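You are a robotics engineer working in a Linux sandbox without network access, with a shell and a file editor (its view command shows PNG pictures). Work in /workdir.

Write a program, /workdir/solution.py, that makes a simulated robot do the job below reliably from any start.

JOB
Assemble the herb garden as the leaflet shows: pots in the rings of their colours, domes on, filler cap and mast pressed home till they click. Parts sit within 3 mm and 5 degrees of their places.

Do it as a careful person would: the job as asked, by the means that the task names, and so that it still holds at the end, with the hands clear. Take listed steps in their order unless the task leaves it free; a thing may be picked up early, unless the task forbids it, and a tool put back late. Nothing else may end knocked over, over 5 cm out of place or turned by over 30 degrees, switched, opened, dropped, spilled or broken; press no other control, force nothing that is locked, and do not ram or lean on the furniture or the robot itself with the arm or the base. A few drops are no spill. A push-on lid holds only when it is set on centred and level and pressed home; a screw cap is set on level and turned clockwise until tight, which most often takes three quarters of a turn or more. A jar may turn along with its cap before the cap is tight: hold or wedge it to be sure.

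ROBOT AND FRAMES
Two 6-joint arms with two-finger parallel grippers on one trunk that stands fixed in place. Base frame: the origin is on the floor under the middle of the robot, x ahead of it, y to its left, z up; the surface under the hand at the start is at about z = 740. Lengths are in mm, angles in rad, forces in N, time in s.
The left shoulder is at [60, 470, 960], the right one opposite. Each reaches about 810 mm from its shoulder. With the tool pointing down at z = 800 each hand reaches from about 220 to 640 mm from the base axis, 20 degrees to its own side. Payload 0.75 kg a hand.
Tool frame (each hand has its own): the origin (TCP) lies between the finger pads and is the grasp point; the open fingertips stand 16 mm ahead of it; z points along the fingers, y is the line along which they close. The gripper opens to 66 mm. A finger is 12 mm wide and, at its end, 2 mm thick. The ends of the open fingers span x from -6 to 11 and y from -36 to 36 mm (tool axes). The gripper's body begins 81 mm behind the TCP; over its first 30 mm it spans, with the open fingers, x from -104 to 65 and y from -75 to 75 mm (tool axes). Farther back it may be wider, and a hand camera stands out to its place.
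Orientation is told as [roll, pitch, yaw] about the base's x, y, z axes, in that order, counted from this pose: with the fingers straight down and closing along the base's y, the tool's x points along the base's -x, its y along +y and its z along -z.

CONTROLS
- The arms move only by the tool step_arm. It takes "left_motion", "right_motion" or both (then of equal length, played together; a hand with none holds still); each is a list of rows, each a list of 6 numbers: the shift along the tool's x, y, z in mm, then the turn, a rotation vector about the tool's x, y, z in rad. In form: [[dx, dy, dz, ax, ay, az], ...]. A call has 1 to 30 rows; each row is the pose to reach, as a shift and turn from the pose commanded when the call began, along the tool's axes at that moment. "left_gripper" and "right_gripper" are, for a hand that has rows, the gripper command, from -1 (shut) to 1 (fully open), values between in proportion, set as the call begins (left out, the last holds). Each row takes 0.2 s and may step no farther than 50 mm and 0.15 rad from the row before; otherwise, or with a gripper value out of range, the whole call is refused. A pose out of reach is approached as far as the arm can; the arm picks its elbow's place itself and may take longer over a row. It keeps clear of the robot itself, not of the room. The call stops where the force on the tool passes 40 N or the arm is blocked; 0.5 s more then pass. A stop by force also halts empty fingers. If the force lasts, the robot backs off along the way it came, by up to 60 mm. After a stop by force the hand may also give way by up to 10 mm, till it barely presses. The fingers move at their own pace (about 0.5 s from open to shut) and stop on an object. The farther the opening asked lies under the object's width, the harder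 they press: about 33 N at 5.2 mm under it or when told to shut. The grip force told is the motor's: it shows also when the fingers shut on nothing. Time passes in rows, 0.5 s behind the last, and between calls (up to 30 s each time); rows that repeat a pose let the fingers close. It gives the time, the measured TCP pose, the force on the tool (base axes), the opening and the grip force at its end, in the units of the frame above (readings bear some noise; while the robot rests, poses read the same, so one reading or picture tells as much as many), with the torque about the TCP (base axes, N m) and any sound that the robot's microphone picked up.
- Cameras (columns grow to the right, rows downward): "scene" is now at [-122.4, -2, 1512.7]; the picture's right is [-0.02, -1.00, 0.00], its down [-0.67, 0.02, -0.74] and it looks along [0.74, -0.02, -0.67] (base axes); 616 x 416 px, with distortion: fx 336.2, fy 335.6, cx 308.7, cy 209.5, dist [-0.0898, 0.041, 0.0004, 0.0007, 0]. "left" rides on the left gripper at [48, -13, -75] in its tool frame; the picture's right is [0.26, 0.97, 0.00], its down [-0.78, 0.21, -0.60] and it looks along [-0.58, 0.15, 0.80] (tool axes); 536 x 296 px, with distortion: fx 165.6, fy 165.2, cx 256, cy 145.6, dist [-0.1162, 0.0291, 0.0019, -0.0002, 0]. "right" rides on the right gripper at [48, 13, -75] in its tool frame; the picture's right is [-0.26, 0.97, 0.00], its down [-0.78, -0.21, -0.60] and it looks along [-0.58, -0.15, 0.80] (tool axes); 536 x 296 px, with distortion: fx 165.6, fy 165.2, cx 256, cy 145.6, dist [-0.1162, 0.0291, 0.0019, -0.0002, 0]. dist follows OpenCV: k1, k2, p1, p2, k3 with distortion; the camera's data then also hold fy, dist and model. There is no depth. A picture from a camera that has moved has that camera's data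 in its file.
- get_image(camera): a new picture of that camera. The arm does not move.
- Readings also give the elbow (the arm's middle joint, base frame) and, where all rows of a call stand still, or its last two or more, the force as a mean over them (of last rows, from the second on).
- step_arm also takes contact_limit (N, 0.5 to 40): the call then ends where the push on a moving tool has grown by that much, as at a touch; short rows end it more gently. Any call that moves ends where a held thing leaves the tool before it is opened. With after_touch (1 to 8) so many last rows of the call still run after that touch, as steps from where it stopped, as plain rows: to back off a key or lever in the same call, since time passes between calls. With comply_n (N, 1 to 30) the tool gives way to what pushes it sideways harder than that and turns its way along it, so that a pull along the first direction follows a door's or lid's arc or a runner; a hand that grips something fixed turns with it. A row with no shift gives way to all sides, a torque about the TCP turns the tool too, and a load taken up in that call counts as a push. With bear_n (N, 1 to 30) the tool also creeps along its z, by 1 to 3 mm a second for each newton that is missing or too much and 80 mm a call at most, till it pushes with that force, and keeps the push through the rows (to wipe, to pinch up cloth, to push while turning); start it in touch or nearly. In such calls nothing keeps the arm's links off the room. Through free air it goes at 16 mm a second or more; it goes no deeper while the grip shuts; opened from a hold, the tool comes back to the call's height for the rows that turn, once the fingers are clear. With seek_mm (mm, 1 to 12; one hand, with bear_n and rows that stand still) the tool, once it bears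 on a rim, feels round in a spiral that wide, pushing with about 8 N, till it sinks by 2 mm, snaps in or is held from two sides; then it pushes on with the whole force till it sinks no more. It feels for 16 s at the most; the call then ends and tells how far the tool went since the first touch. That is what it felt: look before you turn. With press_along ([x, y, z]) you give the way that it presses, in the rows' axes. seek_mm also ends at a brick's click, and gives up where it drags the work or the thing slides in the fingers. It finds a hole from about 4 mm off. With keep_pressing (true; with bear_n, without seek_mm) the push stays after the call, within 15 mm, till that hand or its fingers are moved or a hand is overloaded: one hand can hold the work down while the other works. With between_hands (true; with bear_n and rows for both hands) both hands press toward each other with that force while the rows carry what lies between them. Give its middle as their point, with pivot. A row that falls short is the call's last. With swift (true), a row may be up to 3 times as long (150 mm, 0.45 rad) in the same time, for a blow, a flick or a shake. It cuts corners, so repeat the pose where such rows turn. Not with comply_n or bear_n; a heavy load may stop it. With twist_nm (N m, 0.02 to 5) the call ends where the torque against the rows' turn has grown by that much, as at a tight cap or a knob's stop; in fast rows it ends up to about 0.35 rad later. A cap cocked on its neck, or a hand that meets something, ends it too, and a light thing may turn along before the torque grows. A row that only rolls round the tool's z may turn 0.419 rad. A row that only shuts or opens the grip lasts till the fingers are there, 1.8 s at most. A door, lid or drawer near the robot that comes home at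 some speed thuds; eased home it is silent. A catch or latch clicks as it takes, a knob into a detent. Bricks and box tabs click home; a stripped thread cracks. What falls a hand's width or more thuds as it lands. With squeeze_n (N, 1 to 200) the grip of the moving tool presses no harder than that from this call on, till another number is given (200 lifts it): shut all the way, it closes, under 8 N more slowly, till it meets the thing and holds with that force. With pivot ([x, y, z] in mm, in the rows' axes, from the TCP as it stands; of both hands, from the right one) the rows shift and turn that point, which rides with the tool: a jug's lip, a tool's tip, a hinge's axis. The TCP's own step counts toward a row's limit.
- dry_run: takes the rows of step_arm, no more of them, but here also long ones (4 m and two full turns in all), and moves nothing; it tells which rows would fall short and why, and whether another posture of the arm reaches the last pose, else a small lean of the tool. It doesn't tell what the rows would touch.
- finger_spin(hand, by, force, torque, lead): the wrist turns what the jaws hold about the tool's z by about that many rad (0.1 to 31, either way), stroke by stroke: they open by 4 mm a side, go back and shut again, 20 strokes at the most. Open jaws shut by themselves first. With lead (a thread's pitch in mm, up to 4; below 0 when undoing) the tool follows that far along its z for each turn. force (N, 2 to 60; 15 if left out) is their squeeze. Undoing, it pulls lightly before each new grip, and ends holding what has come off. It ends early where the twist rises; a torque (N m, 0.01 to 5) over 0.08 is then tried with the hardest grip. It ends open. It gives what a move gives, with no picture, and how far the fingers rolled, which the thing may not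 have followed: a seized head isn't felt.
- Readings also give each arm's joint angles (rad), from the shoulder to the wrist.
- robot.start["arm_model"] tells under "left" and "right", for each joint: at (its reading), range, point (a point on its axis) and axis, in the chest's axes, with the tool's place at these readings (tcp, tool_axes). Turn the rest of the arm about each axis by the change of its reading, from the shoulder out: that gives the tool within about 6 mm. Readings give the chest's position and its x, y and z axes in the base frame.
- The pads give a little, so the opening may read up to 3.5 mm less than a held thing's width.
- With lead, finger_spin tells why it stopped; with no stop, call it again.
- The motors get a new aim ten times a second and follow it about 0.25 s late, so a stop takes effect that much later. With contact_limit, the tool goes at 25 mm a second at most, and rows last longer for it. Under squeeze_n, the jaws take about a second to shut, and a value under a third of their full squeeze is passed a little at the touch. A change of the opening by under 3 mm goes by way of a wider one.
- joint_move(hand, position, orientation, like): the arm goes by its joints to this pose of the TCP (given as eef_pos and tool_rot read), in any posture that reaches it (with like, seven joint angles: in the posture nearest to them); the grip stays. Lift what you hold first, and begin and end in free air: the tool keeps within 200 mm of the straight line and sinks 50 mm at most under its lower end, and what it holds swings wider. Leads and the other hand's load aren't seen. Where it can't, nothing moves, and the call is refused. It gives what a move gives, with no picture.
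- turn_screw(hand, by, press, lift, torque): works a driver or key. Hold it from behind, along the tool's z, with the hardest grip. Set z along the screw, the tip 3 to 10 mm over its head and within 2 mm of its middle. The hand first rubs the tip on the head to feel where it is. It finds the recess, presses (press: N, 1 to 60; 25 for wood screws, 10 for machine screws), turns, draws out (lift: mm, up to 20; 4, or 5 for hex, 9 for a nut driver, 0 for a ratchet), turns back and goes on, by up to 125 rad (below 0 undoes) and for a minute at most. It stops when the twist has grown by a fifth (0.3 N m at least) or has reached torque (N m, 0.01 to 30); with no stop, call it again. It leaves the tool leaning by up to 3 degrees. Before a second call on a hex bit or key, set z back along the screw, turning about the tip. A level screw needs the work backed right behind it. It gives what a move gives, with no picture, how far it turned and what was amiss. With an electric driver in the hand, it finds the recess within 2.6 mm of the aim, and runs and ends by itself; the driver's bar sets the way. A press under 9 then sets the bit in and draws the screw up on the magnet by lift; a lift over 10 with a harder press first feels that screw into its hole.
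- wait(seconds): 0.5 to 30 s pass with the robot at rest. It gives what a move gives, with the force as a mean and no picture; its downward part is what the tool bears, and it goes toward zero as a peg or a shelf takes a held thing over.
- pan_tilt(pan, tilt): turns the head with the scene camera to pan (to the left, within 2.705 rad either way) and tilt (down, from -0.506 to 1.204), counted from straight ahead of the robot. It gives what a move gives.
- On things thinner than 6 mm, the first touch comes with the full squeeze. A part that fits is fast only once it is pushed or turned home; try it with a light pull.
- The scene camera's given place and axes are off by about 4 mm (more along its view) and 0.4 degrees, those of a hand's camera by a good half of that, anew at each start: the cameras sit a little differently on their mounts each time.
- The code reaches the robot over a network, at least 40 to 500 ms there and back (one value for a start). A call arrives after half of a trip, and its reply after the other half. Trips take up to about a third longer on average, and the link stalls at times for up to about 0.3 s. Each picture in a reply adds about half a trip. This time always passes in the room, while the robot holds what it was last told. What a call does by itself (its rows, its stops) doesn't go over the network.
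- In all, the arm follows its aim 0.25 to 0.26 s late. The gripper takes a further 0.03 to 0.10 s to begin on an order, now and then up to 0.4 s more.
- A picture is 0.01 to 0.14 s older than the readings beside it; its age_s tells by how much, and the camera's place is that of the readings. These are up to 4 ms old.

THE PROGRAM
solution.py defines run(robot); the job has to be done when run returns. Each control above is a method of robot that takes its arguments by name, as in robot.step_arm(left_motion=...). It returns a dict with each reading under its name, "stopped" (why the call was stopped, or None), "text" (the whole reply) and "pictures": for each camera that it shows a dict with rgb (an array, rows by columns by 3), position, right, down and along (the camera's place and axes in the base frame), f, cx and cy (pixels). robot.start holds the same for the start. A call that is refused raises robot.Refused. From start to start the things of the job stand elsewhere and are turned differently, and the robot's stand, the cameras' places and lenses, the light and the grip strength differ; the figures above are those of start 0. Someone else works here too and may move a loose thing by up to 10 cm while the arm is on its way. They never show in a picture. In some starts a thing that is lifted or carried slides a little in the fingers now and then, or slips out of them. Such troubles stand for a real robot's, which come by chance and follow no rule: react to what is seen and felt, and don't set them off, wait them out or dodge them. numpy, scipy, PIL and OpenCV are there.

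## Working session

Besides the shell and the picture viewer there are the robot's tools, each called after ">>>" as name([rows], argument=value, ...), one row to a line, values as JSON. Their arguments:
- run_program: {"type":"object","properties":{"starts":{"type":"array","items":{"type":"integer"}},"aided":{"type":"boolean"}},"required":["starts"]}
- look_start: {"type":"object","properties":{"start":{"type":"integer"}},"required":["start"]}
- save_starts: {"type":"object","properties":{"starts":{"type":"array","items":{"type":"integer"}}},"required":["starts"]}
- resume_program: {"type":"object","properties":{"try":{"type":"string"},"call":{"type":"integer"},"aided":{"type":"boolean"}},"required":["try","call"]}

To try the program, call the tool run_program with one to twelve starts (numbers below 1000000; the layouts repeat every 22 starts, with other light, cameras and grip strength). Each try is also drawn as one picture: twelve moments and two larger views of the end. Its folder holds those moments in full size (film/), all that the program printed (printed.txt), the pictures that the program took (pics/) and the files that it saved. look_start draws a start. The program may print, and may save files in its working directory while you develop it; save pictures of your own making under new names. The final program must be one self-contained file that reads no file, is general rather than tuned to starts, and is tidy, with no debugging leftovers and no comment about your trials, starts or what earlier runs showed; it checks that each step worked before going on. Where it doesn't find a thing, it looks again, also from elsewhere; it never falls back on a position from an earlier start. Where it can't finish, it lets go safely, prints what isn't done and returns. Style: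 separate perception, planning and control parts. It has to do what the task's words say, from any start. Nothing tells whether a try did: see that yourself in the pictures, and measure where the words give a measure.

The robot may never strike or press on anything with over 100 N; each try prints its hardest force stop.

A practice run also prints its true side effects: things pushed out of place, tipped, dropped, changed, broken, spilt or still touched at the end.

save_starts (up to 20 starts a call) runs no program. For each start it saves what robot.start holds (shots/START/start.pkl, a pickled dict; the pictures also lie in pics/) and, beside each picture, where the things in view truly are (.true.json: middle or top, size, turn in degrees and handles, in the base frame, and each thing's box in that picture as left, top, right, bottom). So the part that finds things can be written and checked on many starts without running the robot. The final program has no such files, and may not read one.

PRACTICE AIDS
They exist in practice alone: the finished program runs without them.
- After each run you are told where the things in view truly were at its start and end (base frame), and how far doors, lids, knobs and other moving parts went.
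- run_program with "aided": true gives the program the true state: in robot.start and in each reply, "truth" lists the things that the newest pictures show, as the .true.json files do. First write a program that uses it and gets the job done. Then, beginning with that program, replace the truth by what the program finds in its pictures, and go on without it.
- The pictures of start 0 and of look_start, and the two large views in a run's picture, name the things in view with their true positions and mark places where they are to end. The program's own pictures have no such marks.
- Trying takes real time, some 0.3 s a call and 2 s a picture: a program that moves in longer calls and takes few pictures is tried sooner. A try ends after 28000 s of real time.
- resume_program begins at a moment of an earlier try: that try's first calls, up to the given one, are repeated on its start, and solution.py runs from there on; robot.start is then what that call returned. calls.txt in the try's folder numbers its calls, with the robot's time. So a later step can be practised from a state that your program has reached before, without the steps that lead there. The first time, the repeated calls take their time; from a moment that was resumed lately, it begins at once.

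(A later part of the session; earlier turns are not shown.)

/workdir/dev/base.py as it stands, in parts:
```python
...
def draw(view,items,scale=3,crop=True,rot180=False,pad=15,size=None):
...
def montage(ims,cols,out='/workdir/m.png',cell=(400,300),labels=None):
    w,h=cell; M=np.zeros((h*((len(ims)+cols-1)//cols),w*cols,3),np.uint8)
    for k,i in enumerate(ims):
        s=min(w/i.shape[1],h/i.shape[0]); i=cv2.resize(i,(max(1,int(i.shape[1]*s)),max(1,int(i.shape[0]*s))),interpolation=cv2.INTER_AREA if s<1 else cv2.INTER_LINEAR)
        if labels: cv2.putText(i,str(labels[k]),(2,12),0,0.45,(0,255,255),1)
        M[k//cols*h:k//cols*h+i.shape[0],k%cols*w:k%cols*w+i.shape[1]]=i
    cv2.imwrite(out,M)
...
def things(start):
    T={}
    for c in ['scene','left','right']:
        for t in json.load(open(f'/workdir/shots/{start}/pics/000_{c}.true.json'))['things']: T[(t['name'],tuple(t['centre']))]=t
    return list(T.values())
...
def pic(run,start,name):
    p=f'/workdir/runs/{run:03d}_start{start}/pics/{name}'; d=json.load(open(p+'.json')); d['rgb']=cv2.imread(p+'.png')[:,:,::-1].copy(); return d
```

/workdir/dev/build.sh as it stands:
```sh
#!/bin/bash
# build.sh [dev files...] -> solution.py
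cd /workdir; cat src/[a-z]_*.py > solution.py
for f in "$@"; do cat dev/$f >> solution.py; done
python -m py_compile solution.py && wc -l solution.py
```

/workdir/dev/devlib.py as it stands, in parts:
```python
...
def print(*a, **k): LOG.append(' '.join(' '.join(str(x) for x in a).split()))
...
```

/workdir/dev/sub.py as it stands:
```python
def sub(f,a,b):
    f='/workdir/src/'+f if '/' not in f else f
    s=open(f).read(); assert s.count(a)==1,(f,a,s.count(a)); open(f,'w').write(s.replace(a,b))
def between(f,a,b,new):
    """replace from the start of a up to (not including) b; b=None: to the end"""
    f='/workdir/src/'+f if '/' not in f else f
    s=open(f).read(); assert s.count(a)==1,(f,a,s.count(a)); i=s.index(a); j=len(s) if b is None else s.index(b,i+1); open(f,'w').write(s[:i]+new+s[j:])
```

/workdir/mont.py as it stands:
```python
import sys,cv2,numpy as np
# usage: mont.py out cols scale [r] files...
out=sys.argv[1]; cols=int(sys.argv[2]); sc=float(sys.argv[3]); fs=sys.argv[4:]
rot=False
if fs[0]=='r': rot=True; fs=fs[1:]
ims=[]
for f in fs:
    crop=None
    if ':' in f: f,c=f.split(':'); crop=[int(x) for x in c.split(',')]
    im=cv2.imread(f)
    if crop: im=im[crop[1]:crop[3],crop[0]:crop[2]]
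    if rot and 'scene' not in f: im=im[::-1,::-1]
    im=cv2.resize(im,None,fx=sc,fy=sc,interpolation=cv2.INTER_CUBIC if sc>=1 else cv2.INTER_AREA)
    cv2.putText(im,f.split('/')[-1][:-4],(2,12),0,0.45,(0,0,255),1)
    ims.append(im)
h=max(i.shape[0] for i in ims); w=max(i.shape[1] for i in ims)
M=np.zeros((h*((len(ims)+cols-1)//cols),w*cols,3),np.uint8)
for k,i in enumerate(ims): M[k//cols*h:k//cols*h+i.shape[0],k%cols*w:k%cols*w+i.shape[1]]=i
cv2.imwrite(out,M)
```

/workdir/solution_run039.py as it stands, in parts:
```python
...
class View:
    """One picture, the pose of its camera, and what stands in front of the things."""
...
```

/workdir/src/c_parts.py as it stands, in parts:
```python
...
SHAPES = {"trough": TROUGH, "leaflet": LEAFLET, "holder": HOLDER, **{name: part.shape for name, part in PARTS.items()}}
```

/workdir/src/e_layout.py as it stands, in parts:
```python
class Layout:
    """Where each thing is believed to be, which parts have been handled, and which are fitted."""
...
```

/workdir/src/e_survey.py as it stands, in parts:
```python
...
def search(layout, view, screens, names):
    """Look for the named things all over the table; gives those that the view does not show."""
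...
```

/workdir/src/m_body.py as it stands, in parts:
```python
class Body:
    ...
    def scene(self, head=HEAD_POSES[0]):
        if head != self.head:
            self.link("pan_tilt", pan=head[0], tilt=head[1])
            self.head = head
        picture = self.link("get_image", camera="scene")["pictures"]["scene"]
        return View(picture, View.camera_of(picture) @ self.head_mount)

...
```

```bash
cd /workdir; sed -n 1,45p src/a_geometry.py; cat src/i_choices.py
```

```text
"""Assembles the herb garden: float, deck, filler cap, pots, domes, mast, lamp.

The file has five parts: geometry, part models, perception, planning, control.
Lengths are in mm and angles in rad. A pose is a 4 x 4 matrix.
"""
import itertools
import re
from contextlib import suppress
from functools import cached_property, partial

import cv2
import numpy as np
from numpy.linalg import inv
from scipy.linalg import block_diag
from scipy.spatial import ConvexHull
from scipy.spatial.distance import cdist
from scipy.spatial.transform import Rotation

# ======================================================================
# Geometry
# ======================================================================

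TABLE_Z = 740.0
X, Y, Z = np.eye(3)
DEG = np.pi / 180
FINGERS_DOWN = np.diag([-1.0, 1, -1])


def norm(v):
    return float(np.linalg.norm(v))


def unit(v):
    v = np.asarray(v, float)
    return v / np.maximum(np.linalg.norm(v, axis=-1, keepdims=True), 1e-12)


def rot(vector):
    return cv2.Rodrigues(np.asarray(vector, float))[0]


def rotvec(matrix):
    return Rotation.from_matrix(matrix).as_rotvec()




HOVER = 22.0
REGRASPS = 4
SKEWS = [[np.eye(4)]] + [[pose(PINCH - abs(a) * size / 6 * Z, rot(size * DEG * np.array([a, 0, b]))) @ pose(-PINCH)
                          for a in (-0.8, 0, 0.8) for b in (-1, 0, 1) if a or b] for size in (14, 28)]


def backed(tool, distance):
    """The pose on the way in to a grip, which runs between straight down and along the fingers."""
    return shifted(tool, distance * unit(Z - tool[:3, 2]))


def effort(side, poses, room, opening):
    """How awkward the poses are for the arm; infinite if one is out of reach or touches something."""
    postures = [posture(side, poses[0])]
    if postures[0] is None or follow(side, postures[0], straight(poses[0], poses[-1])) is None:
        return np.inf
    postures += [posture(side, tool, postures[0]) for tool in poses[1:]]
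    if any(q is None for q in postures):
        return np.inf
    gap = room.gaps([arm_balls(side, q, opening) for q in postures]).min()
    if gap < 0.5:
        return np.inf
    q, wrist_bend = postures[0], min(abs(q[4]) for q in postures)
    strain = (max(max(stretch(side, tool) for tool in poses) - 540, 0) / 25) ** 2 + (max(q[1] - 1.02, 0) / 0.06) ** 2
    return strain + 8 * np.exp(-gap / 4) + 0.4 * (q[3] ** 2 + q[5] ** 2) + 0.1 / wrist_bend ** 2


def easiest(options, cost):
    """The least cost and the option that has it."""
    costs = [cost(option) for option in options]
    return min(costs), options[int(np.argmin(costs))]


def taking_effort(side, tool, room, opening):
    return effort(side, [tool, lifted(tool, 45), backed(tool, 20), backed(tool, 45), backed(tool, 70)], room, opening)


def best_turn(part, seat, held, room):
    """The effort and the turn of the part with which it is best set on its seat."""
    def cost(turn):
        tool = seat @ turn @ inv(held)
        return effort(part.hand, [tool, backed(tool, 20), backed(tool, 50), lifted(tool, part.entry + HOVER)],
                      room, grip_width(part.shape, inv(held)) + 8)

    return easiest(part.turns, cost)


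def best_grip(part, lies, seat, room):
    """The effort and the tool's pose in the part's frame that serve best both to take it and to set it."""
    plans = []
    for rank, grip in enumerate(part.grips):
        opening = grip_width(part.shape, grip) + 12
        taking, turn = easiest(part.turns, lambda t: taking_effort(part.hand, lies @ t @ grip, room, opening))
        plans.append((0.4 * rank + taking + best_turn(part, seat, inv(grip), room)[0], turn @ grip))
        if plans[-1][0] < 0.4 * rank + 1.0:
            break
    return min(plans, key=lambda plan: plan[0])


def best_touch(side, point, room):
    """The effort and the tool's pose with which the shut fingertips best come down on the point."""
    tools = [leaning(point, bearing(side, point), lean * DEG) @ pose(-FINGERTIP) for lean in (15, 25, 35, 45)]
    return easiest(tools, lambda tool: taking_effort(side, tool, room, 0))


def best_viewpoint(side, target, distance, turn, lean, room):
    """A clear viewpoint near the one that is turned so far from the arm's own bearing."""
    def candidate(change):
        extra_turn, extra_lean, extra_distance = change
        return viewpoint(side, target, distance + extra_distance,
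                         bearing(side, target) + turn + extra_turn * DEG, lean + extra_lean * DEG)

    def cost(change):
        q = posture(side, candidate(change))
        gap = -1 if q is None else room.gaps([arm_balls(side, q, 66)])[0]
        return np.inf if gap < 12 else norm(np.divide(change, (15, 10, 20))) + max(30 - gap, 0) / 4

    for leans in ((0, -10, 10, 20), (-25, -40, -55)):
        least, change = easiest(list(itertools.product((0, -15, 15, -30, 30), leans, (0, 20, 45, 80))), cost)
        if least < np.inf:
            return candidate(change)
    return None


def clear_spots(side, room, count=6):
    """The roomiest spots of the table within easy reach, some way apart."""
    spots = np.array([SHOULDER[side] * (1, 1, 0) + (reach * np.cos(angle), reach * np.sin(angle), TABLE_Z + 20)
                      for reach in (430, 480, 380, 530, 330, 580) for angle in np.arange(-1.1, 1.15, 0.1)])
    spots, chosen = spots[np.abs(spots[:, 1]) < 450], []
    for spot in spots[np.argsort(-clearance(room.things, spots, 100.0), kind="stable")]:
        if all(norm(spot - other) > 110 for other in chosen):
            chosen.append(spot)
    return chosen[:count]


class Regrasp:
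    """Plans how a part that cannot be fitted as it lies is set down anew, several times over if need be.

    For each grip and each place on the table it works out the effort that still lies ahead from there.
    """

    def __init__(self, part, seat, room):
        self.part, self.room, self.grips = part, room, part.grips + part.spare_grips
        outline = part.shape.hull_points()
        stops = [(upright(*spot[:2], 0, yaw * DEG) @ part.shape.resting(tilt), 5 + 2 * rank)
                 for spot in clear_spots(part.hand, room) for yaw in range(0, 360, 30)
                 for rank, tilt in enumerate(part.tilts)]
        stops = [stop for stop in stops if clearance(room.things, apply(stop[0], outline)).min() > 20]
        self.places, tolls = [place for place, _ in stops], [toll for _, toll in stops]
        quarter_turns = part.turns[::max(len(part.turns) // 4, 1)]
        reaching = np.reshape([self.best_tool(place, grip, quarter_turns[:4 if abs(place[2, 2]) < 0.9 else 1])[0]
                               for place in self.places for grip in self.grips], (-1, len(self.grips)))
        self.after_grip = np.r_[[rank / 2 + best_turn(part, seat, inv(grip), room)[0]
                                 for rank, grip in enumerate(part.grips)], [np.inf] * len(part.spare_grips)]
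        for _ in range(REGRASPS):
            self.after_place = tolls + (reaching + self.after_grip).min(1)
            self.after_grip = np.vstack([self.after_grip, reaching + self.after_place[:, None]]).min(0)

    def best_tool(self, place, grip, turns):
        """The effort and the tool's pose with which the part is best gripped like that at the place."""
        tools = [place @ turn @ grip for turn in turns]
        from_above = [tool for tool in tools if tool[2, 2] < -0.4 and abs(tool[2, 1]) < 0.55]
        if not from_above:
            return np.inf, None
        opening = grip_width(self.part.shape, grip) + 12
        return easiest(from_above, lambda tool: taking_effort(self.part.hand, tool, self.room, opening))

    def next_grip(self, lies):
        """The tool's poses in the part's frame before and after the fingers close on it, or None.

        Where no grip is in reach, the fingers come a little askew, and the part turns as they close.
        """
        for skews in SKEWS:
            options = [(*self.best_tool(lies, grip @ skew, self.part.turns), after, skew)
                       for grip, after in zip(self.grips, self.after_grip) for skew in skews]
            cost, tool, after, skew = min(options, key=lambda option: option[0] + option[2])
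            if cost + after < np.inf:
                return inv(lies) @ tool, inv(lies) @ tool @ inv(skew)
        return None

    def as_it_hangs(self, tool, held):
        """The place and the tool's pose that bring the held part down on a clear spot without tipping it."""
        side, shape = self.part.hand, self.part.shape

        def on(spot):
            lies = pose(spot, rot(Z * (bearing(side, spot) - bearing(side, tool[:3, 3]))) @ (tool @ held)[:3, :3])
            return shifted(lies, (*(spot - shape.middle(lies))[:2], TABLE_Z - shape.lowest(lies)))

        def cost(place):
            gap = clearance(self.room.things, apply(place, shape.hull_points())).min()
            return taking_effort(side, place @ inv(held), self.room, 66) + max(20 - gap, 0)

        _, place = easiest([on(spot) for spot in clear_spots(side, self.room)], cost)
        return place, place @ inv(held)

    def next_place(self, tool, held):
        """The place where to set the held part down and the tool's pose for it; any place, if none leads on.

        Where the fingers would meet the table first, they let go just above it.
        """
        best, least = self.as_it_hangs(tool, held), np.inf
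        places = sorted(zip(self.places, self.after_place.clip(0, 200)), key=lambda pair: pair[1])
        for drop, (place, ahead) in itertools.product((0, 8), places):
            if ahead + 10 * drop < least:
                cost, there = self.best_tool(lifted(place, drop), inv(held), self.part.turns)
                if ahead + 10 * drop + cost < least:
                    best, least = (place, there), ahead + 10 * drop + cost
        return best


def farthest_reach(trough):
    """The most that an arm must stretch to fit a part with the trough standing there."""
    where, most = {"trough": trough}, 0.0
    for name, part in PARTS.items():
        where[name] = where[part.base] @ part.seat
        above = lifted(where[name], part.entry + HOVER)
        turns = part.turns[::max(len(part.turns) // 8, 1)]
        most = max(most, min(stretch(part.hand, above @ turn @ grip) for turn in turns for grip in part.grips[:2]))
    return most


def best_trough_place(start, things):
    """Where to draw the trough so that both arms reach all of it and it touches nothing on its way."""
    outline = TROUGH.hull_points()

    def cost(goal):
        twist = twist_between(start, goal)
        return (max(farthest_reach(goal) - 545, 0) / 10) ** 2 + norm(twist[:3]) / 80 + (twist[5] / (15 * DEG)) ** 2

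    def crowding(goal):
        way = np.vstack([apply(T, outline) for T in straight(start, goal, 40)])
        return (max(22 - clearance(things, way).min(), 0) / 4) ** 2

    goals = [upright(x, y, TABLE_Z, yaw * DEG)
             for x in range(360, 431, 14) for y in range(-50, 31, 10) for yaw in range(-114, -83, 6)]
    best, least = start, cost(start)
    for own, goal in sorted(((cost(goal), goal) for goal in goals), key=lambda pair: pair[0]):
        if own < least and own + crowding(goal) < least:
            best, least = goal, own + crowding(goal)
    return best
```

```bash
cd /workdir/dev; cat > t2.py <<'E'
from sub import sub
sub('i_choices.py','''REGRASPS = 4
SKEWS =''','''REGRASPS = 4
# Turns of the hand about the pinch, away from the true grip: none, slight ones, and larger ones.
SKEWS =''')
E
python t2.py; ./build.sh; rm -rf ../src_run041; cp -r ../src ../src_run041; cp ../solution.py ../solution_run041.py
```

```text
2329 solution.py
```

>>> run_program(starts=[512,513,514,515,516,517,518,519,520,521,522,523])

```text
start 512: the program ran to its end; ended at 818 s after 442 calls; force stops 0; side effects: none; picture: runs/041_start512/film.png
truly, at the start (base frame, mm): herb trough middle [506.0, -43.0, 776.0], turned -97.0 degrees; float gauge middle [521.0, -230.0, 781.0], turned -79.0 degrees; pot deck middle [405.0, 277.0, 755.0], turned -57.0 degrees; basil pot middle [402.0, -430.0, 777.0], turned -68.0 degrees; seedling dome middle [510.0, -444.0, 761.0], turned -105.0 degrees; thyme pot middle [591.0, -267.0, 777.0], turned -84.0 degrees; seedling dome middle [614.0, -347.0, 761.0], turned -104.0 degrees; sage pot middle [483.0, -300.0, 777.0], turned -86.0 degrees; seedling dome middle [697.0, -449.0, 761.0], turned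 -68.0 degrees; grow lamp middle [612.0, 315.0, 755.0], turned -96.0 degrees; filler cap middle [536.0, -365.0, 748.0], turned -86.0 degrees; lamp mast middle [686.0, -256.0, 863.0], turned -83.0 degrees; mast holder middle [686.0, -256.0, 760.0], turned -83.0 degrees
truly, at the end (base frame, mm): herb trough middle [380.0, -23.0, 776.0], turned -107.0 degrees; float gauge middle [360.0, -126.0, 791.0], turned -50.0 degrees; pot deck middle [363.0, -17.0, 817.0], turned -107.0 degrees; basil pot middle [404.0, 66.0, 799.0], turned 19.0 degrees; seedling dome middle [403.0, 66.0, 834.0], turned -92.0 degrees; thyme pot middle [384.0, 4.0, 799.0], turned -40.0 degrees; seedling dome middle [383.0, 3.0, 834.0], turned -62.0 degrees; sage pot middle [365.0, -59.0, 799.0], turned -44.0 degrees; seedling dome middle [364.0, -60.0, 834.0], turned -11.0 degrees; grow lamp middle [408.0, -31.0, 976.0], turned -107.0 degrees; filler cap middle [305.0, -107.0, 817.0], turned -29.0 degrees; lamp mast middle [446.0, -43.0, 877.0], turned -17.0 degrees
yellow pot, attempt 1: the yellow pot is not where it was
The herb garden is assembled.

start 513: the program ran to its end; ended at 666 s after 465 calls; force stops 0; side effects: none; picture: runs/041_start513/film.png
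truly, at the start (base frame, mm): herb trough middle [550.0, -40.0, 776.0], turned -79.0 degrees; float gauge middle [355.0, -167.0, 781.0], turned -88.0 degrees; pot deck middle [394.0, 297.0, 755.0], turned -73.0 degrees; basil pot middle [417.0, -421.0, 777.0], turned -118.0 degrees; seedling dome middle [539.0, -464.0, 761.0], turned -97.0 degrees; thyme pot middle [560.0, -252.0, 777.0], turned -78.0 degrees; seedling dome middle [631.0, -346.0, 761.0], turned -100.0 degrees; sage pot middle [390.0, -276.0, 777.0], turned -94.0 degrees; seedling dome middle [710.0, -454.0, 761.0], turned -86.0 degrees; grow lamp middle [652.0, 341.0, 755.0], turned -108.0 degrees; filler cap middle [473.0, -302.0, 748.0], turned -126.0 degrees; lamp mast middle [651.0, -254.0, 863.0], turned -95.0 degrees; mast holder middle [651.0, -254.0, 760.0], turned -95.0 degrees
truly, at the end (base frame, mm): herb trough middle [377.0, -16.0, 776.0], turned -97.0 degrees; float gauge middle [376.0, -120.0, 791.0], turned -125.0 degrees; pot deck middle [359.0, -14.0, 817.0], turned -97.0 degrees; basil pot middle [384.0, 75.0, 799.0], turned -4.0 degrees; seedling dome middle [383.0, 75.0, 834.0], turned -74.0 degrees; thyme pot middle [375.0, 9.0, 799.0], turned -65.0 degrees; seedling dome middle [367.0, -57.0, 834.0], turned -63.0 degrees; sage pot middle [367.0, -56.0, 799.0], turned -69.0 degrees; seedling dome middle [375.0, 9.0, 834.0], turned -18.0 degrees; grow lamp middle [407.0, -20.0, 976.0], turned -96.0 degrees; filler cap middle [318.0, -114.0, 817.0], turned -87.0 degrees; lamp mast middle [446.0, -25.0, 877.0], turned -6.0 degrees
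The herb garden is assembled.

start 514: the program ran to its end; ended at 726 s after 460 calls; force stops 0; side effects: none; picture: runs/041_start514/film.png
truly, at the start (base frame, mm): herb trough middle [558.0, -15.0, 776.0], turned -90.0 degrees; float gauge middle [339.0, -120.0, 781.0], turned -52.0 degrees; pot deck middle [447.0, 306.0, 755.0], turned -110.0 degrees; basil pot middle [376.0, -350.0, 777.0], turned -108.0 degrees; seedling dome middle [487.0, -435.0, 761.0], turned -83.0 degrees; thyme pot middle [543.0, -229.0, 777.0], turned -118.0 degrees; seedling dome middle [646.0, -339.0, 761.0], turned -103.0 degrees; sage pot middle [332.0, -198.0, 777.0], turned -93.0 degrees; seedling dome middle [635.0, -424.0, 761.0], turned -70.0 degrees; grow lamp middle [681.0, 274.0, 755.0], turned -60.0 degrees; filler cap middle [427.0, -250.0, 748.0], turned -66.0 degrees; lamp mast middle [642.0, -244.0, 863.0], turned -92.0 degrees; mast holder middle [642.0, -244.0, 760.0], turned -92.0 degrees
truly, at the end (base frame, mm): herb trough middle [381.0, -15.0, 776.0], turned -102.0 degrees; float gauge middle [371.0, -119.0, 791.0], turned -92.0 degrees; pot deck middle [363.0, -11.0, 817.0], turned -102.0 degrees; basil pot middle [395.0, 76.0, 799.0], turned -135.0 degrees; seedling dome middle [382.0, 10.0, 834.0], turned -11.0 degrees; thyme pot middle [382.0, 11.0, 799.0], turned -101.0 degrees; seedling dome middle [367.0, -53.0, 834.0], turned -70.0 degrees; sage pot middle [368.0, -54.0, 799.0], turned -107.0 degrees; seedling dome middle [394.0, 76.0, 834.0], turned -6.0 degrees; grow lamp middle [410.0, -22.0, 976.0], turned -102.0 degrees; filler cap middle [313.0, -107.0, 817.0], turned -59.0 degrees; lamp mast middle [449.0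, -29.0, 877.0], turned -12.0 degrees
cap, attempt 1: the cap is not where it was
The herb garden is assembled.

start 515: the program ran to its end; ended at 714 s after 428 calls; force stops 0; side effects: none; picture: runs/041_start515/film.png
truly, at the start (base frame, mm): herb trough middle [579.0, -30.0, 776.0], turned -101.0 degrees; float gauge middle [467.0, -257.0, 781.0], turned -93.0 degrees; pot deck middle [425.0, 319.0, 755.0], turned -71.0 degrees; basil pot middle [457.0, -423.0, 777.0], turned -68.0 degrees; seedling dome middle [552.0, -457.0, 761.0], turned -123.0 degrees; thyme pot middle [579.0, -234.0, 777.0], turned -82.0 degrees; seedling dome middle [669.0, -350.0, 761.0], turned -62.0 degrees; sage pot middle [390.0, -330.0, 777.0], turned -60.0 degrees; seedling dome middle [654.0, -423.0, 761.0], turned -86.0 degrees; grow lamp middle [645.0, 270.0, 755.0], turned -91.0 degrees; filler cap middle [501.0, -346.0, 748.0], turned -86.0 degrees; lamp mast middle [666.0, -263.0, 863.0], turned -83.0 degrees; mast holder middle [666.0, -263.0, 760.0], turned -83.0 degrees
truly, at the end (base frame, mm): herb trough middle [384.0, -18.0, 776.0], turned -107.0 degrees; float gauge middle [363.0, -120.0, 791.0], turned -81.0 degrees; pot deck middle [366.0, -12.0, 817.0], turned -107.0 degrees; basil pot middle [407.0, 71.0, 799.0], turned -68.0 degrees; seedling dome middle [387.0, 8.0, 834.0], turned -65.0 degrees; thyme pot middle [387.0, 8.0, 799.0], turned -53.0 degrees; seedling dome middle [406.0, 71.0, 834.0], turned -22.0 degrees; sage pot middle [368.0, -55.0, 799.0], turned -28.0 degrees; seedling dome middle [367.0, -55.0, 834.0], turned -28.0 degrees; grow lamp middle [412.0, -27.0, 976.0], turned -108.0 degrees; filler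 cap middle [309.0, -103.0, 817.0], turned -43.0 degrees; lamp mast middle [450.0, -39.0, 877.0], turned -18.0 degrees
green dome, attempt 1: the green dome is not where it was
The herb garden is assembled.

start 516: the program ran to its end; ended at 785 s after 467 calls; force stops 0; side effects: none; picture: runs/041_start516/film.png
truly, at the start (base frame, mm): herb trough middle [590.0, -9.0, 776.0], turned -100.0 degrees; float gauge middle [354.0, -183.0, 781.0], turned -127.0 degrees; pot deck middle [477.0, 318.0, 755.0], turned -89.0 degrees; basil pot middle [406.0, -414.0, 777.0], turned -70.0 degrees; seedling dome middle [547.0, -451.0, 761.0], turned -116.0 degrees; thyme pot middle [552.0, -273.0, 777.0], turned -72.0 degrees; seedling dome middle [635.0, -325.0, 761.0], turned -98.0 degrees; sage pot middle [461.0, -327.0, 777.0], turned -96.0 degrees; seedling dome middle [730.0, -373.0, 761.0], turned -95.0 degrees; grow lamp middle [645.0, 340.0, 755.0], turned -88.0 degrees; filler cap middle [527.0, -360.0, 748.0], turned -91.0 degrees; lamp mast middle [663.0, -224.0, 863.0], turned -110.0 degrees; mast holder middle [663.0, -224.0, 760.0], turned -110.0 degrees
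truly, at the end (base frame, mm): herb trough middle [380.0, -10.0, 776.0], turned -107.0 degrees; float gauge middle [360.0, -113.0, 791.0], turned -139.0 degrees; pot deck middle [362.0, -5.0, 817.0], turned -107.0 degrees; basil pot middle [402.0, 79.0, 799.0], turned -87.0 degrees; seedling dome middle [401.0, 78.0, 834.0], turned -81.0 degrees; thyme pot middle [382.0, 15.0, 799.0], turned -28.0 degrees; seedling dome middle [381.0, 15.0, 834.0], turned -56.0 degrees; sage pot middle [363.0, -47.0, 799.0], turned -53.0 degrees; seedling dome middle [362.0, -48.0, 834.0], turned -82.0 degrees; grow lamp middle [409.0, -18.0, 976.0], turned -107.0 degrees; filler cap middle [304.0, -96.0, 817.0], turned -49.0 degrees; lamp mast middle [446.0, -31.0, 877.0], turned -17.0 degrees
purple dome, attempt 1: no clear way for the right arm
The herb garden is assembled.

start 517: the program ran to its end; ended at 651 s after 463 calls; force stops 0; side effects: none; picture: runs/041_start517/film.png
truly, at the start (base frame, mm): herb trough middle [586.0, -11.0, 776.0], turned -76.0 degrees; float gauge middle [382.0, -119.0, 781.0], turned -85.0 degrees; pot deck middle [429.0, 320.0, 755.0], turned -101.0 degrees; basil pot middle [373.0, -304.0, 777.0], turned -114.0 degrees; seedling dome middle [445.0, -407.0, 761.0], turned -79.0 degrees; thyme pot middle [552.0, -246.0, 777.0], turned -93.0 degrees; seedling dome middle [724.0, -363.0, 761.0], turned -69.0 degrees; sage pot middle [460.0, -334.0, 777.0], turned -89.0 degrees; seedling dome middle [649.0, -469.0, 761.0], turned -64.0 degrees; grow lamp middle [646.0, 287.0, 755.0], turned -84.0 degrees; filler cap middle [569.0, -392.0, 748.0], turned -110.0 degrees; lamp mast middle [651.0, -236.0,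 863.0], turned -101.0 degrees
truly, at the end (base frame, mm): herb trough middle [375.0, 3.0, 776.0], turned -90.0 degrees; float gauge middle [387.0, -101.0, 791.0], turned -87.0 degrees; pot deck middle [357.0, 3.0, 817.0], turned -90.0 degrees; basil pot middle [371.0, 95.0, 799.0], turned -15.0 degrees; seedling dome middle [370.0, 28.0, 834.0], turned -19.0 degrees; thyme pot middle [371.0, 29.0, 799.0], turned -55.0 degrees; seedling dome middle [371.0, -38.0, 834.0], turned -54.0 degrees; sage pot middle [371.0, -37.0, 799.0], turned -47.0 degrees; seedling dome middle [370.0, 94.0, 834.0], turned -5.0 degrees; grow lamp middle [404.0, 3.0, 976.0], turned -89.0 degrees; filler cap middle [329.0, -101.0, 817.0], turned -76.0 degrees; lamp mast middle [444.0, 3.0, 877.0], turned 1.0 degrees
The herb garden is assembled.

start 518: the program ran to its end; ended at 657 s after 394 calls; force stops 0; side effects: none; picture: runs/041_start518/film.png
truly, at the start (base frame, mm): herb trough middle [533.0, -23.0, 776.0], turned -113.0 degrees; float gauge middle [428.0, -241.0, 781.0], turned -97.0 degrees; pot deck middle [440.0, 310.0, 755.0], turned -88.0 degrees; basil pot middle [445.0, -442.0, 777.0], turned -125.0 degrees; seedling dome middle [548.0, -478.0, 761.0], turned -78.0 degrees; thyme pot middle [531.0, -237.0, 777.0], turned -100.0 degrees; seedling dome middle [619.0, -353.0, 761.0], turned -91.0 degrees; sage pot middle [358.0, -244.0, 777.0], turned -75.0 degrees; seedling dome middle [619.0, -448.0, 761.0], turned -95.0 degrees; grow lamp middle [637.0, 299.0, 755.0], turned -82.0 degrees; filler cap middle [448.0, -321.0, 748.0], turned -117.0 degrees; lamp mast middle [626.0, -264.0, 863.0], turned -80.0 degrees; mast holder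 middle [626.0, -264.0, 760.0], turned -80.0 degrees
truly, at the end (base frame, mm): herb trough middle [382.0, -31.0, 776.0], turned -113.0 degrees; float gauge middle [352.0, -131.0, 791.0], turned -76.0 degrees; pot deck middle [364.0, -23.0, 817.0], turned -113.0 degrees; basil pot middle [412.0, 56.0, 799.0], turned -13.0 degrees; seedling dome middle [548.0, -478.0, 761.0], turned -78.0 degrees; thyme pot middle [387.0, -6.0, 799.0], turned -78.0 degrees; seedling dome middle [619.0, -353.0, 761.0], turned -91.0 degrees; sage pot middle [361.0, -66.0, 799.0], turned -67.0 degrees; seedling dome middle [411.0, 55.0, 834.0], turned -43.0 degrees; grow lamp middle [637.0, 299.0, 755.0], turned -82.0 degrees; filler cap middle [298.0, -108.0, 817.0], turned -94.0 degrees; lamp mast middle [626.0, -264.0, 863.0], turned -80.0 degrees; mast holder middle [626.0, -264.0, 760.0], turned -80.0 degrees
yellow dome, attempt 1: no way to hold the yellow dome
yellow dome, attempt 2: the yellow dome is not found
yellow dome, attempt 3: the yellow dome is not found
yellow dome, attempt 4: the yellow dome is not found
yellow dome, attempt 5: the yellow dome is not found
yellow dome, attempt 6: the yellow dome is not found
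Not done: yellow dome, purple dome, mast, pressing mast, lamp, pressing lamp

start 519: the program ran to its end; ended at 971 s after 541 calls; force stops 0; side effects: none; picture: runs/041_start519/film.png
truly, at the start (base frame, mm): herb trough middle [507.0, -27.0, 776.0], turned -120.0 degrees; float gauge middle [454.0, -234.0, 781.0], turned -95.0 degrees; pot deck middle [443.0, 314.0, 755.0], turned -83.0 degrees; basil pot middle [346.0, -282.0, 777.0], turned -124.0 degrees; seedling dome middle [448.0, -476.0, 761.0], turned -103.0 degrees; thyme pot middle [528.0, -243.0, 777.0], turned -100.0 degrees; seedling dome middle [714.0, -361.0, 761.0], turned -110.0 degrees; sage pot middle [442.0, -306.0, 777.0], turned -59.0 degrees; seedling dome middle [551.0, -428.0, 761.0], turned -122.0 degrees; grow lamp middle [628.0, 347.0, 755.0], turned -72.0 degrees; filler cap middle [457.0, -390.0, 748.0], turned -83.0 degrees; lamp mast middle [628.0, -261.0, 863.0], turned -95.0 degrees; mast holder middle [628.0, -261.0, 760.0], turned -95.0 degrees
truly, at the end (base frame, mm): herb trough middle [377.0, -28.0, 776.0], turned -114.0 degrees; float gauge middle [346.0, -128.0, 791.0], turned -59.0 degrees; pot deck middle [361.0, -20.0, 817.0], turned -114.0 degrees; basil pot middle [412.0, 57.0, 799.0], turned -36.0 degrees; seedling dome middle [411.0, 57.0, 834.0], turned -114.0 degrees; thyme pot middle [384.0, -2.0, 799.0], turned -79.0 degrees; seedling dome middle [357.0, -63.0, 834.0], turned -105.0 degrees; sage pot middle [358.0, -63.0, 799.0], turned -37.0 degrees; seedling dome middle [383.0, -3.0, 834.0], turned -72.0 degrees; grow lamp middle [404.0, -41.0, 976.0], turned -114.0 degrees; filler cap middle [293.0, -104.0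, 817.0], turned -48.0 degrees; lamp mast middle [441.0, -57.0, 877.0], turned -24.0 degrees; mast holder middle [627.0, -261.0, 760.0], turned -95.0 degrees
green pot, attempt 1: stopped in row 9 (right hand): the held thing left the tool; the commanded pose is now the measured one
While backing off: the green pot has slipped out of the hand
The herb garden is assembled.

start 520: the program ran to its end; ended at 680 s after 468 calls; force stops 0; side effects: none; picture: runs/041_start520/film.png
truly, at the start (base frame, mm): herb trough middle [542.0, -12.0, 776.0], turned -101.0 degrees; float gauge middle [425.0, -214.0, 781.0], turned -66.0 degrees; pot deck middle [539.0, 337.0, 755.0], turned -93.0 degrees; basil pot middle [386.0, -418.0, 777.0], turned -68.0 degrees; seedling dome middle [491.0, -440.0, 761.0], turned -91.0 degrees; thyme pot middle [541.0, -230.0, 777.0], turned -78.0 degrees; seedling dome middle [645.0, -335.0, 761.0], turned -81.0 degrees; sage pot middle [343.0, -225.0, 777.0], turned -71.0 degrees; seedling dome middle [636.0, -404.0, 761.0], turned -92.0 degrees; grow lamp middle [737.0, 289.0, 755.0], turned -58.0 degrees; filler cap middle [464.0, -292.0, 748.0], turned -83.0 degrees; lamp mast middle [628.0, -253.0, 863.0], turned -85.0 degrees; mast holder middle [628.0, -253.0, 760.0], turned -85.0 degrees
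truly, at the end (base frame, mm): herb trough middle [382.0, -11.0, 776.0], turned -108.0 degrees; float gauge middle [361.0, -114.0, 791.0], turned -38.0 degrees; pot deck middle [364.0, -6.0, 817.0], turned -108.0 degrees; basil pot middle [405.0, 77.0, 799.0], turned 48.0 degrees; seedling dome middle [385.0, 14.0, 834.0], turned -39.0 degrees; thyme pot middle [386.0, 15.0, 799.0], turned -51.0 degrees; seedling dome middle [364.0, -49.0, 834.0], turned -69.0 degrees; sage pot middle [364.0, -48.0, 799.0], turned -60.0 degrees; seedling dome middle [404.0, 76.0, 834.0], turned -50.0 degrees; grow lamp middle [411.0, -20.0, 976.0], turned -107.0 degrees; filler cap middle [305.0, -97.0, 817.0], turned -55.0 degrees; lamp mast middle [448.0, -33.0, 877.0], turned -17.0 degrees; mast holder middle [628.0, -254.0, 760.0], turned -85.0 degrees
The herb garden is assembled.

start 521: the program ran to its end; ended at 873 s after 478 calls; force stops 0; side effects: none; picture: runs/041_start521/film.png
truly, at the start (base frame, mm): herb trough middle [540.0, -7.0, 776.0], turned -84.0 degrees; float gauge middle [443.0, -237.0, 781.0], turned -130.0 degrees; pot deck middle [516.0, 340.0, 755.0], turned -84.0 degrees; basil pot middle [357.0, -402.0, 777.0], turned -99.0 degrees; seedling dome middle [493.0, -436.0, 761.0], turned -114.0 degrees; thyme pot middle [522.0, -215.0, 777.0], turned -79.0 degrees; seedling dome middle [636.0, -348.0, 761.0], turned -54.0 degrees; sage pot middle [356.0, -209.0, 777.0], turned -109.0 degrees; seedling dome middle [660.0, -463.0, 761.0], turned -93.0 degrees; grow lamp middle [758.0, 276.0, 755.0], turned -111.0 degrees; filler cap middle [542.0, -306.0, 748.0], turned -87.0 degrees; lamp mast middle [628.0,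 -238.0, 863.0], turned -74.0 degrees; mast holder middle [628.0, -238.0, 760.0], turned -74.0 degrees
truly, at the end (base frame, mm): herb trough middle [378.0, -3.0, 776.0], turned -90.0 degrees; float gauge middle [389.0, -106.0, 791.0], turned -130.0 degrees; pot deck middle [359.0, -3.0, 817.0], turned -90.0 degrees; basil pot middle [372.0, 89.0, 799.0], turned 20.0 degrees; seedling dome middle [372.0, 22.0, 834.0], turned -53.0 degrees; thyme pot middle [372.0, 22.0, 799.0], turned -53.0 degrees; seedling dome middle [372.0, -43.0, 834.0], turned -9.0 degrees; sage pot middle [373.0, -44.0, 799.0], turned -98.0 degrees; seedling dome middle [372.0, 88.0, 834.0], turned -33.0 degrees; grow lamp middle [407.0, -2.0, 976.0], turned -90.0 degrees; filler cap middle [331.0, -107.0, 817.0], turned 0.0 degrees; lamp mast middle [447.0, -2.0, 877.0], turned 0.0 degrees
lamp, attempt 1: the fingers did not close on the lamp
While backing off: no clear way for the left arm
The herb garden is assembled.

start 522: the program ran to its end; ended at 628 s after 409 calls; force stops 0; side effects: none; picture: runs/041_start522/film.png
truly, at the start (base frame, mm): herb trough middle [500.0, -11.0, 776.0], turned -101.0 degrees; float gauge middle [353.0, -207.0, 781.0], turned -107.0 degrees; pot deck middle [479.0, 327.0, 755.0], turned -98.0 degrees; basil pot middle [376.0, -367.0, 777.0], turned -96.0 degrees; seedling dome middle [547.0, -474.0, 761.0], turned -71.0 degrees; thyme pot middle [551.0, -256.0, 777.0], turned -88.0 degrees; seedling dome middle [635.0, -345.0, 761.0], turned -83.0 degrees; sage pot middle [476.0, -343.0, 777.0], turned -85.0 degrees; seedling dome middle [710.0, -443.0, 761.0], turned -106.0 degrees; grow lamp middle [652.0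, 304.0, 755.0], turned -81.0 degrees; filler cap middle [561.0, -377.0, 748.0], turned -99.0 degrees; lamp mast middle [635.0, -251.0, 863.0], turned -81.0 degrees; mast holder middle [635.0, -251.0, 760.0], turned -81.0 degrees
truly, at the end (base frame, mm): herb trough middle [378.0, -15.0, 776.0], turned -108.0 degrees; float gauge middle [358.0, -118.0, 791.0], turned -95.0 degrees; pot deck middle [361.0, -9.0, 817.0], turned -108.0 degrees; basil pot middle [402.0, 74.0, 799.0], turned -132.0 degrees; seedling dome middle [401.0, 74.0, 834.0], turned -45.0 degrees; thyme pot middle [382.0, 11.0, 799.0], turned -62.0 degrees; seedling dome middle [381.0, 12.0, 834.0], turned -42.0 degrees; sage pot middle [361.0, -51.0, 799.0], turned -44.0 degrees; seedling dome middle [361.0, -51.0, 834.0], turned -48.0 degrees; grow lamp middle [407.0, -24.0, 976.0], turned -108.0 degrees; filler cap middle [303.0, -100.0, 817.0], turned -57.0 degrees; lamp mast middle [445.0, -36.0, 877.0], turned -18.0 degrees
The herb garden is assembled.

start 523: the program ran to its end; ended at 720 s after 445 calls; force stops 0; side effects: none; picture: runs/041_start523/film.png
truly, at the start (base frame, mm): herb trough middle [506.0, 4.0, 776.0], turned -90.0 degrees; float gauge middle [362.0, -212.0, 781.0], turned -89.0 degrees; pot deck middle [467.0, 296.0, 755.0], turned -93.0 degrees; basil pot middle [380.0, -336.0, 777.0], turned -99.0 degrees; seedling dome middle [474.0, -432.0, 761.0], turned -85.0 degrees; thyme pot middle [540.0, -218.0, 777.0], turned -86.0 degrees; seedling dome middle [642.0, -322.0, 761.0], turned -100.0 degrees; sage pot middle [482.0, -321.0, 777.0], turned -103.0 degrees; seedling dome middle [558.0, -443.0, 761.0], turned -101.0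 degrees; grow lamp middle [671.0, 281.0, 755.0], turned -100.0 degrees; filler cap middle [432.0, -247.0, 748.0], turned -120.0 degrees; lamp mast middle [625.0, -200.0, 863.0], turned -97.0 degrees; mast holder middle [625.0, -200.0, 760.0], turned -97.0 degrees
truly, at the end (base frame, mm): herb trough middle [377.0, -7.0, 776.0], turned -101.0 degrees; float gauge middle [369.0, -111.0, 791.0], turned -67.0 degrees; pot deck middle [358.0, -4.0, 817.0], turned -101.0 degrees; basil pot middle [390.0, 84.0, 799.0], turned 10.0 degrees; seedling dome middle [389.0, 83.0, 834.0], turned -80.0 degrees; thyme pot middle [377.0, 18.0, 799.0], turned -67.0 degrees; seedling dome middle [364.0, -47.0, 834.0], turned -66.0 degrees; sage pot middle [364.0, -47.0, 799.0], turned -68.0 degrees; seedling dome middle [375.0, 18.0, 834.0], turned -38.0 degrees; grow lamp middle [407.0, -13.0, 976.0], turned -101.0 degrees; filler cap middle [312.0, -101.0, 817.0], turned -97.0 degrees; lamp mast middle [446.0, -20.0, 877.0], turned -11.0 degrees
The herb garden is assembled.
```

```bash
cd /workdir/dev; ls ../runs/041_start518/pics | grep scene.png | tr '\n' ' '; ls ../runs/041_start516/pics | grep scene.png | tr '\n' ' '; cat > t1.py <<'E'
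from base import *
ims=[]
for s in (518,516):
    n=sorted(glob.glob(f'/workdir/runs/041_start{s}/pics/*scene.png'))
    name=[x.split('/')[-1][:-4] for x in n]
    print(name[:3])
    v=View(pic(41,s,name[1] if name[0].startswith('000') else name[0])); L=Layout()
    miss=search(L,v,[],list(SHAPES))
    print(s,miss,{n:np.round(T[:3,3]) for n,T in L.where.items()})
    v.screens=[]
    im=draw(v,L.things(),scale=3,crop=True)
    ims.append(im)
montage(ims,1,cell=(1400,560))
E
python t1.py
```

```text
000_scene.png 004_scene.png 007_scene.png 009_scene.png 041_scene.png 042_scene.png 044_scene.png 086_scene.png 116_scene.png 152_scene.png 180_scene.png 191_scene.png 233_scene.png 256_scene.png 281_scene.png 305_scene.png 308_scene.png 310_scene.png 333_scene.png 335_scene.png 358_scene.png 360_scene.png 383_scene.png 385_scene.png 408_scene.png 410_scene.png 000_scene.png 005_scene.png 036_scene.png 037_scene.png 075_scene.png 107_scene.png 143_scene.png 172_scene.png 185_scene.png 219_scene.png 243_scene.png 266_scene.png 299_scene.png 338_scene.png 366_scene.png 408_scene.png 452_scene.png 462_scene.png 503_scene.png ['000_scene', '004_scene', '007_scene']
518 ['yellow dome', 'purple dome'] {'trough': array([506., -13., 740.]), 'deck': array([428., 313., 740.]), 'green pot': array([ 438., -441.,  740.]), 'yellow pot': array([ 522., -234.,  740.]), 'purple pot': array([ 350., -242.,  740.]), 'float': array([ 420., -239.,  740.]), 'cap': array([ 440., -319.,  740.]), 'holder': array([ 619., -261.,  740.]), 'lamp': array([662., 308., 740.]), 'leaflet': array([ 754., -212.,  740.]), 'mast': array([ 619., -261.,  748.]), 'green dome': array([ 612., -444.,  740.])}
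['000_scene', '005_scene', '036_scene']
516 [] {'trough': array([564.,  -9., 740.]), 'deck': array([473., 317., 740.]), 'green pot': array([ 398., -419.,  740.]), 'yellow pot': array([ 544., -277.,  740.]), 'purple pot': array([ 454., -331.,  740.]), 'float': array([ 347., -187.,  740.]), 'cap': array([ 521., -364.,  740.]), 'holder': array([ 656., -228.,  740.]), 'lamp': array([681., 339., 740.]), 'leaflet': array([ 757., -115.,  740.]), 'mast': array([ 656., -228.,  748.]), 'green dome': array([ 537., -454.,  740.]), 'yellow dome': array([ 627., -329.,  740.]), 'purple dome': array([ 720., -377.,  740.])}
```

View /workdir/m.png

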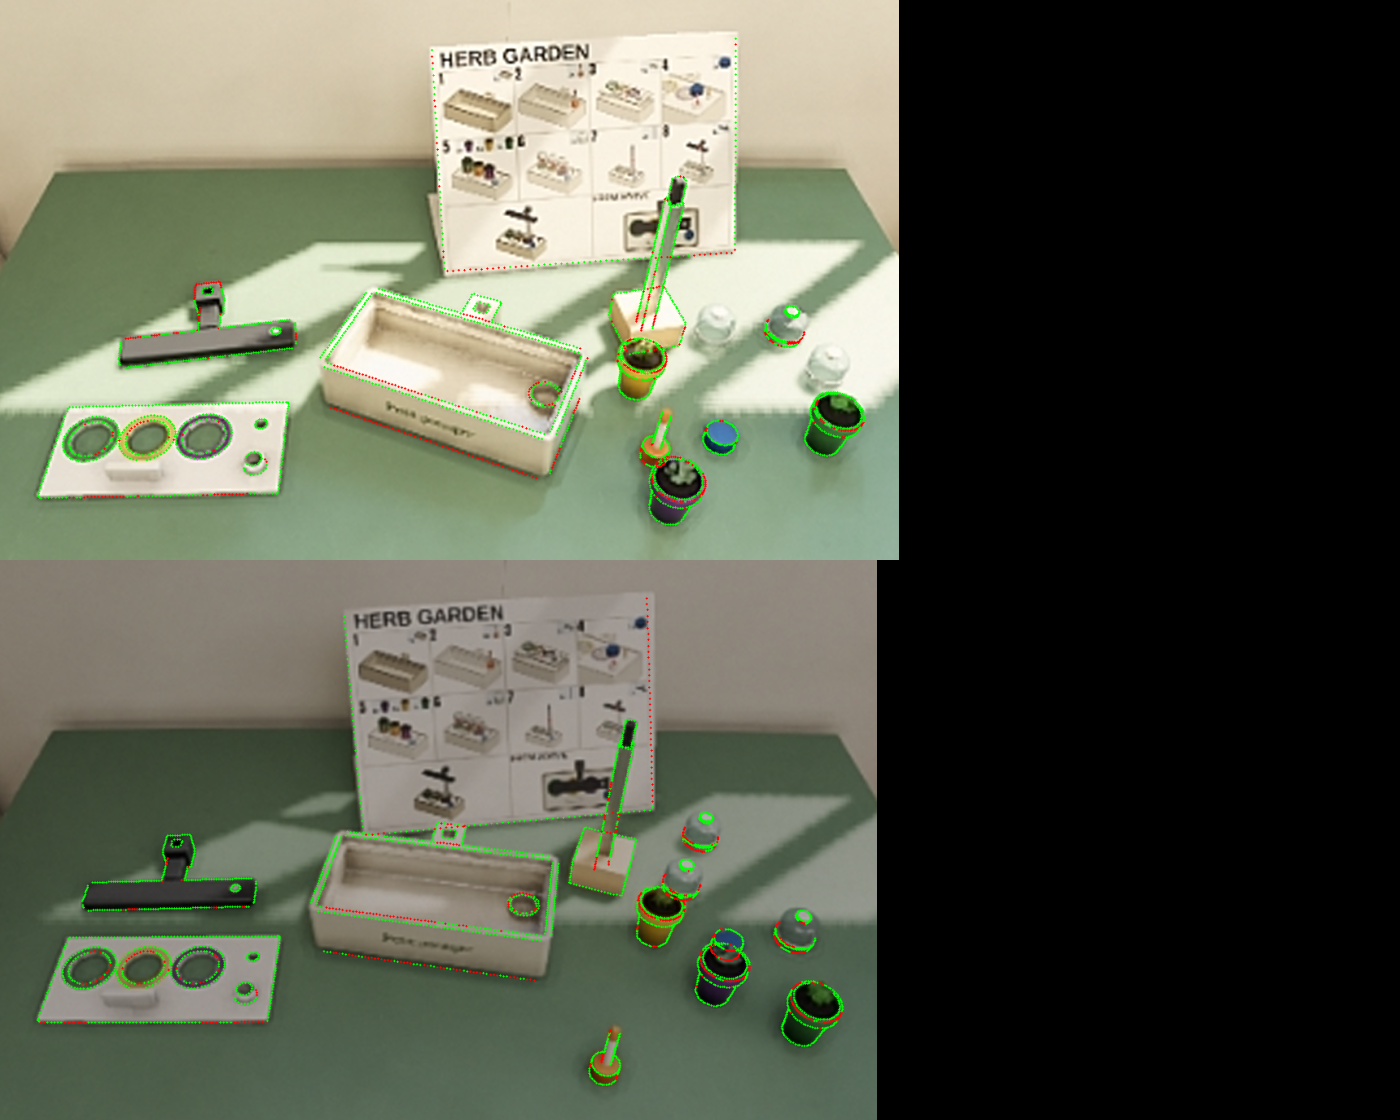

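```bash
cd /workdir/dev; ls ../shots | sort -n | tr '\n' ' '; echo; ls ../runs/041_start518/pics | grep png | awk -F_ '$1>=305 && $1<=335' | tr '\n' ' '; cd ..; P=runs/041_start518/pics; python mont.py m.png 2 1.5 $(ls $P/*right.png | awk -F'[/_]' '$5>=310 && $5<=333'); ls dev/*.py | tr '\n' ' '
```

```text
0 1 2 3 4 5 6 7 8 9 10 11 12 13 14 15 16 17 18 19 20 21 
305_scene.png 308_scene.png 310_scene.png 312_right.png 314_right.png 316_right.png 318_right.png 321_left.png 324_left.png 326_left.png 328_left.png 333_scene.png 335_scene.png dev/base.py dev/bench1.py dev/c1.py dev/c2.py dev/c3.py dev/cal1.py dev/cal2.py dev/cal3.py dev/calls.py dev/cfg.py dev/devlib.py dev/e1.py dev/e2.py dev/e3.py dev/e4.py dev/e5.py dev/e6.py dev/e7.py dev/e_drop.py dev/e_float.py dev/e_jam.py dev/e_mast.py dev/e_slip.py dev/e_tuck.py dev/ed1.py dev/ed2.py dev/ed2b.py dev/ed3.py dev/ed4.py dev/ed5.py dev/ed6.py dev/ed7.py dev/ed8.py dev/ed9.py dev/ends.py dev/explib.py dev/f1.py dev/fall_eval.py dev/fall_extract.py dev/finger.py dev/finger2.py dev/geo1.py dev/geo10.py dev/geo11.py dev/geo2.py dev/geo3.py dev/geo4.py dev/geo5.py dev/geo6.py dev/geo7.py dev/geo8.py dev/geo9.py dev/grip_mc.py dev/jd.py dev/k1.py dev/kinfit.py dev/lag.py dev/m1.py dev/p1.py dev/p2.py dev/p3.py dev/p4.py dev/p5.py dev/plan1.py dev/plot.py dev/q1.py dev/q10.py dev/q11.py dev/q12.py dev/q13.py dev/q14.py dev/q15.py dev/q16.py dev/q17.py dev/q18.py dev/q19.py dev/q2.py dev/q20.py dev/q21.py dev/q22.py dev/q23.py dev/q24.py dev/q3.py dev/q4.py dev/q5.py dev/q6.py dev/q7.py dev/q8.py dev/q9.py dev/r1.py dev/r2.py dev/rp.py dev/rp1.py dev/rp_extract.py dev/s1.py dev/s2.py dev/s3.py dev/s3sum.py dev/s4.py dev/s5.py dev/s6.py dev/s7.py dev/s8.py dev/shapefit.py dev/slides.py dev/sub.py dev/summ.py dev/t.py dev/t1.py dev/t2.py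 dev/t3.py dev/t4.py dev/t5.py dev/t9.py dev/u1.py dev/u10.py dev/u2.py dev/u3.py dev/u4.py dev/u5.py dev/u6.py dev/u7.py dev/u8.py dev/u9.py dev/unused.py dev/vf.py dev/vp.py dev/w1.py dev/w2.py dev/w3.py dev/w4.py dev/w5.py dev/x1.py dev/z1.py dev/z2.py dev/z3.py dev/z4.py 
```

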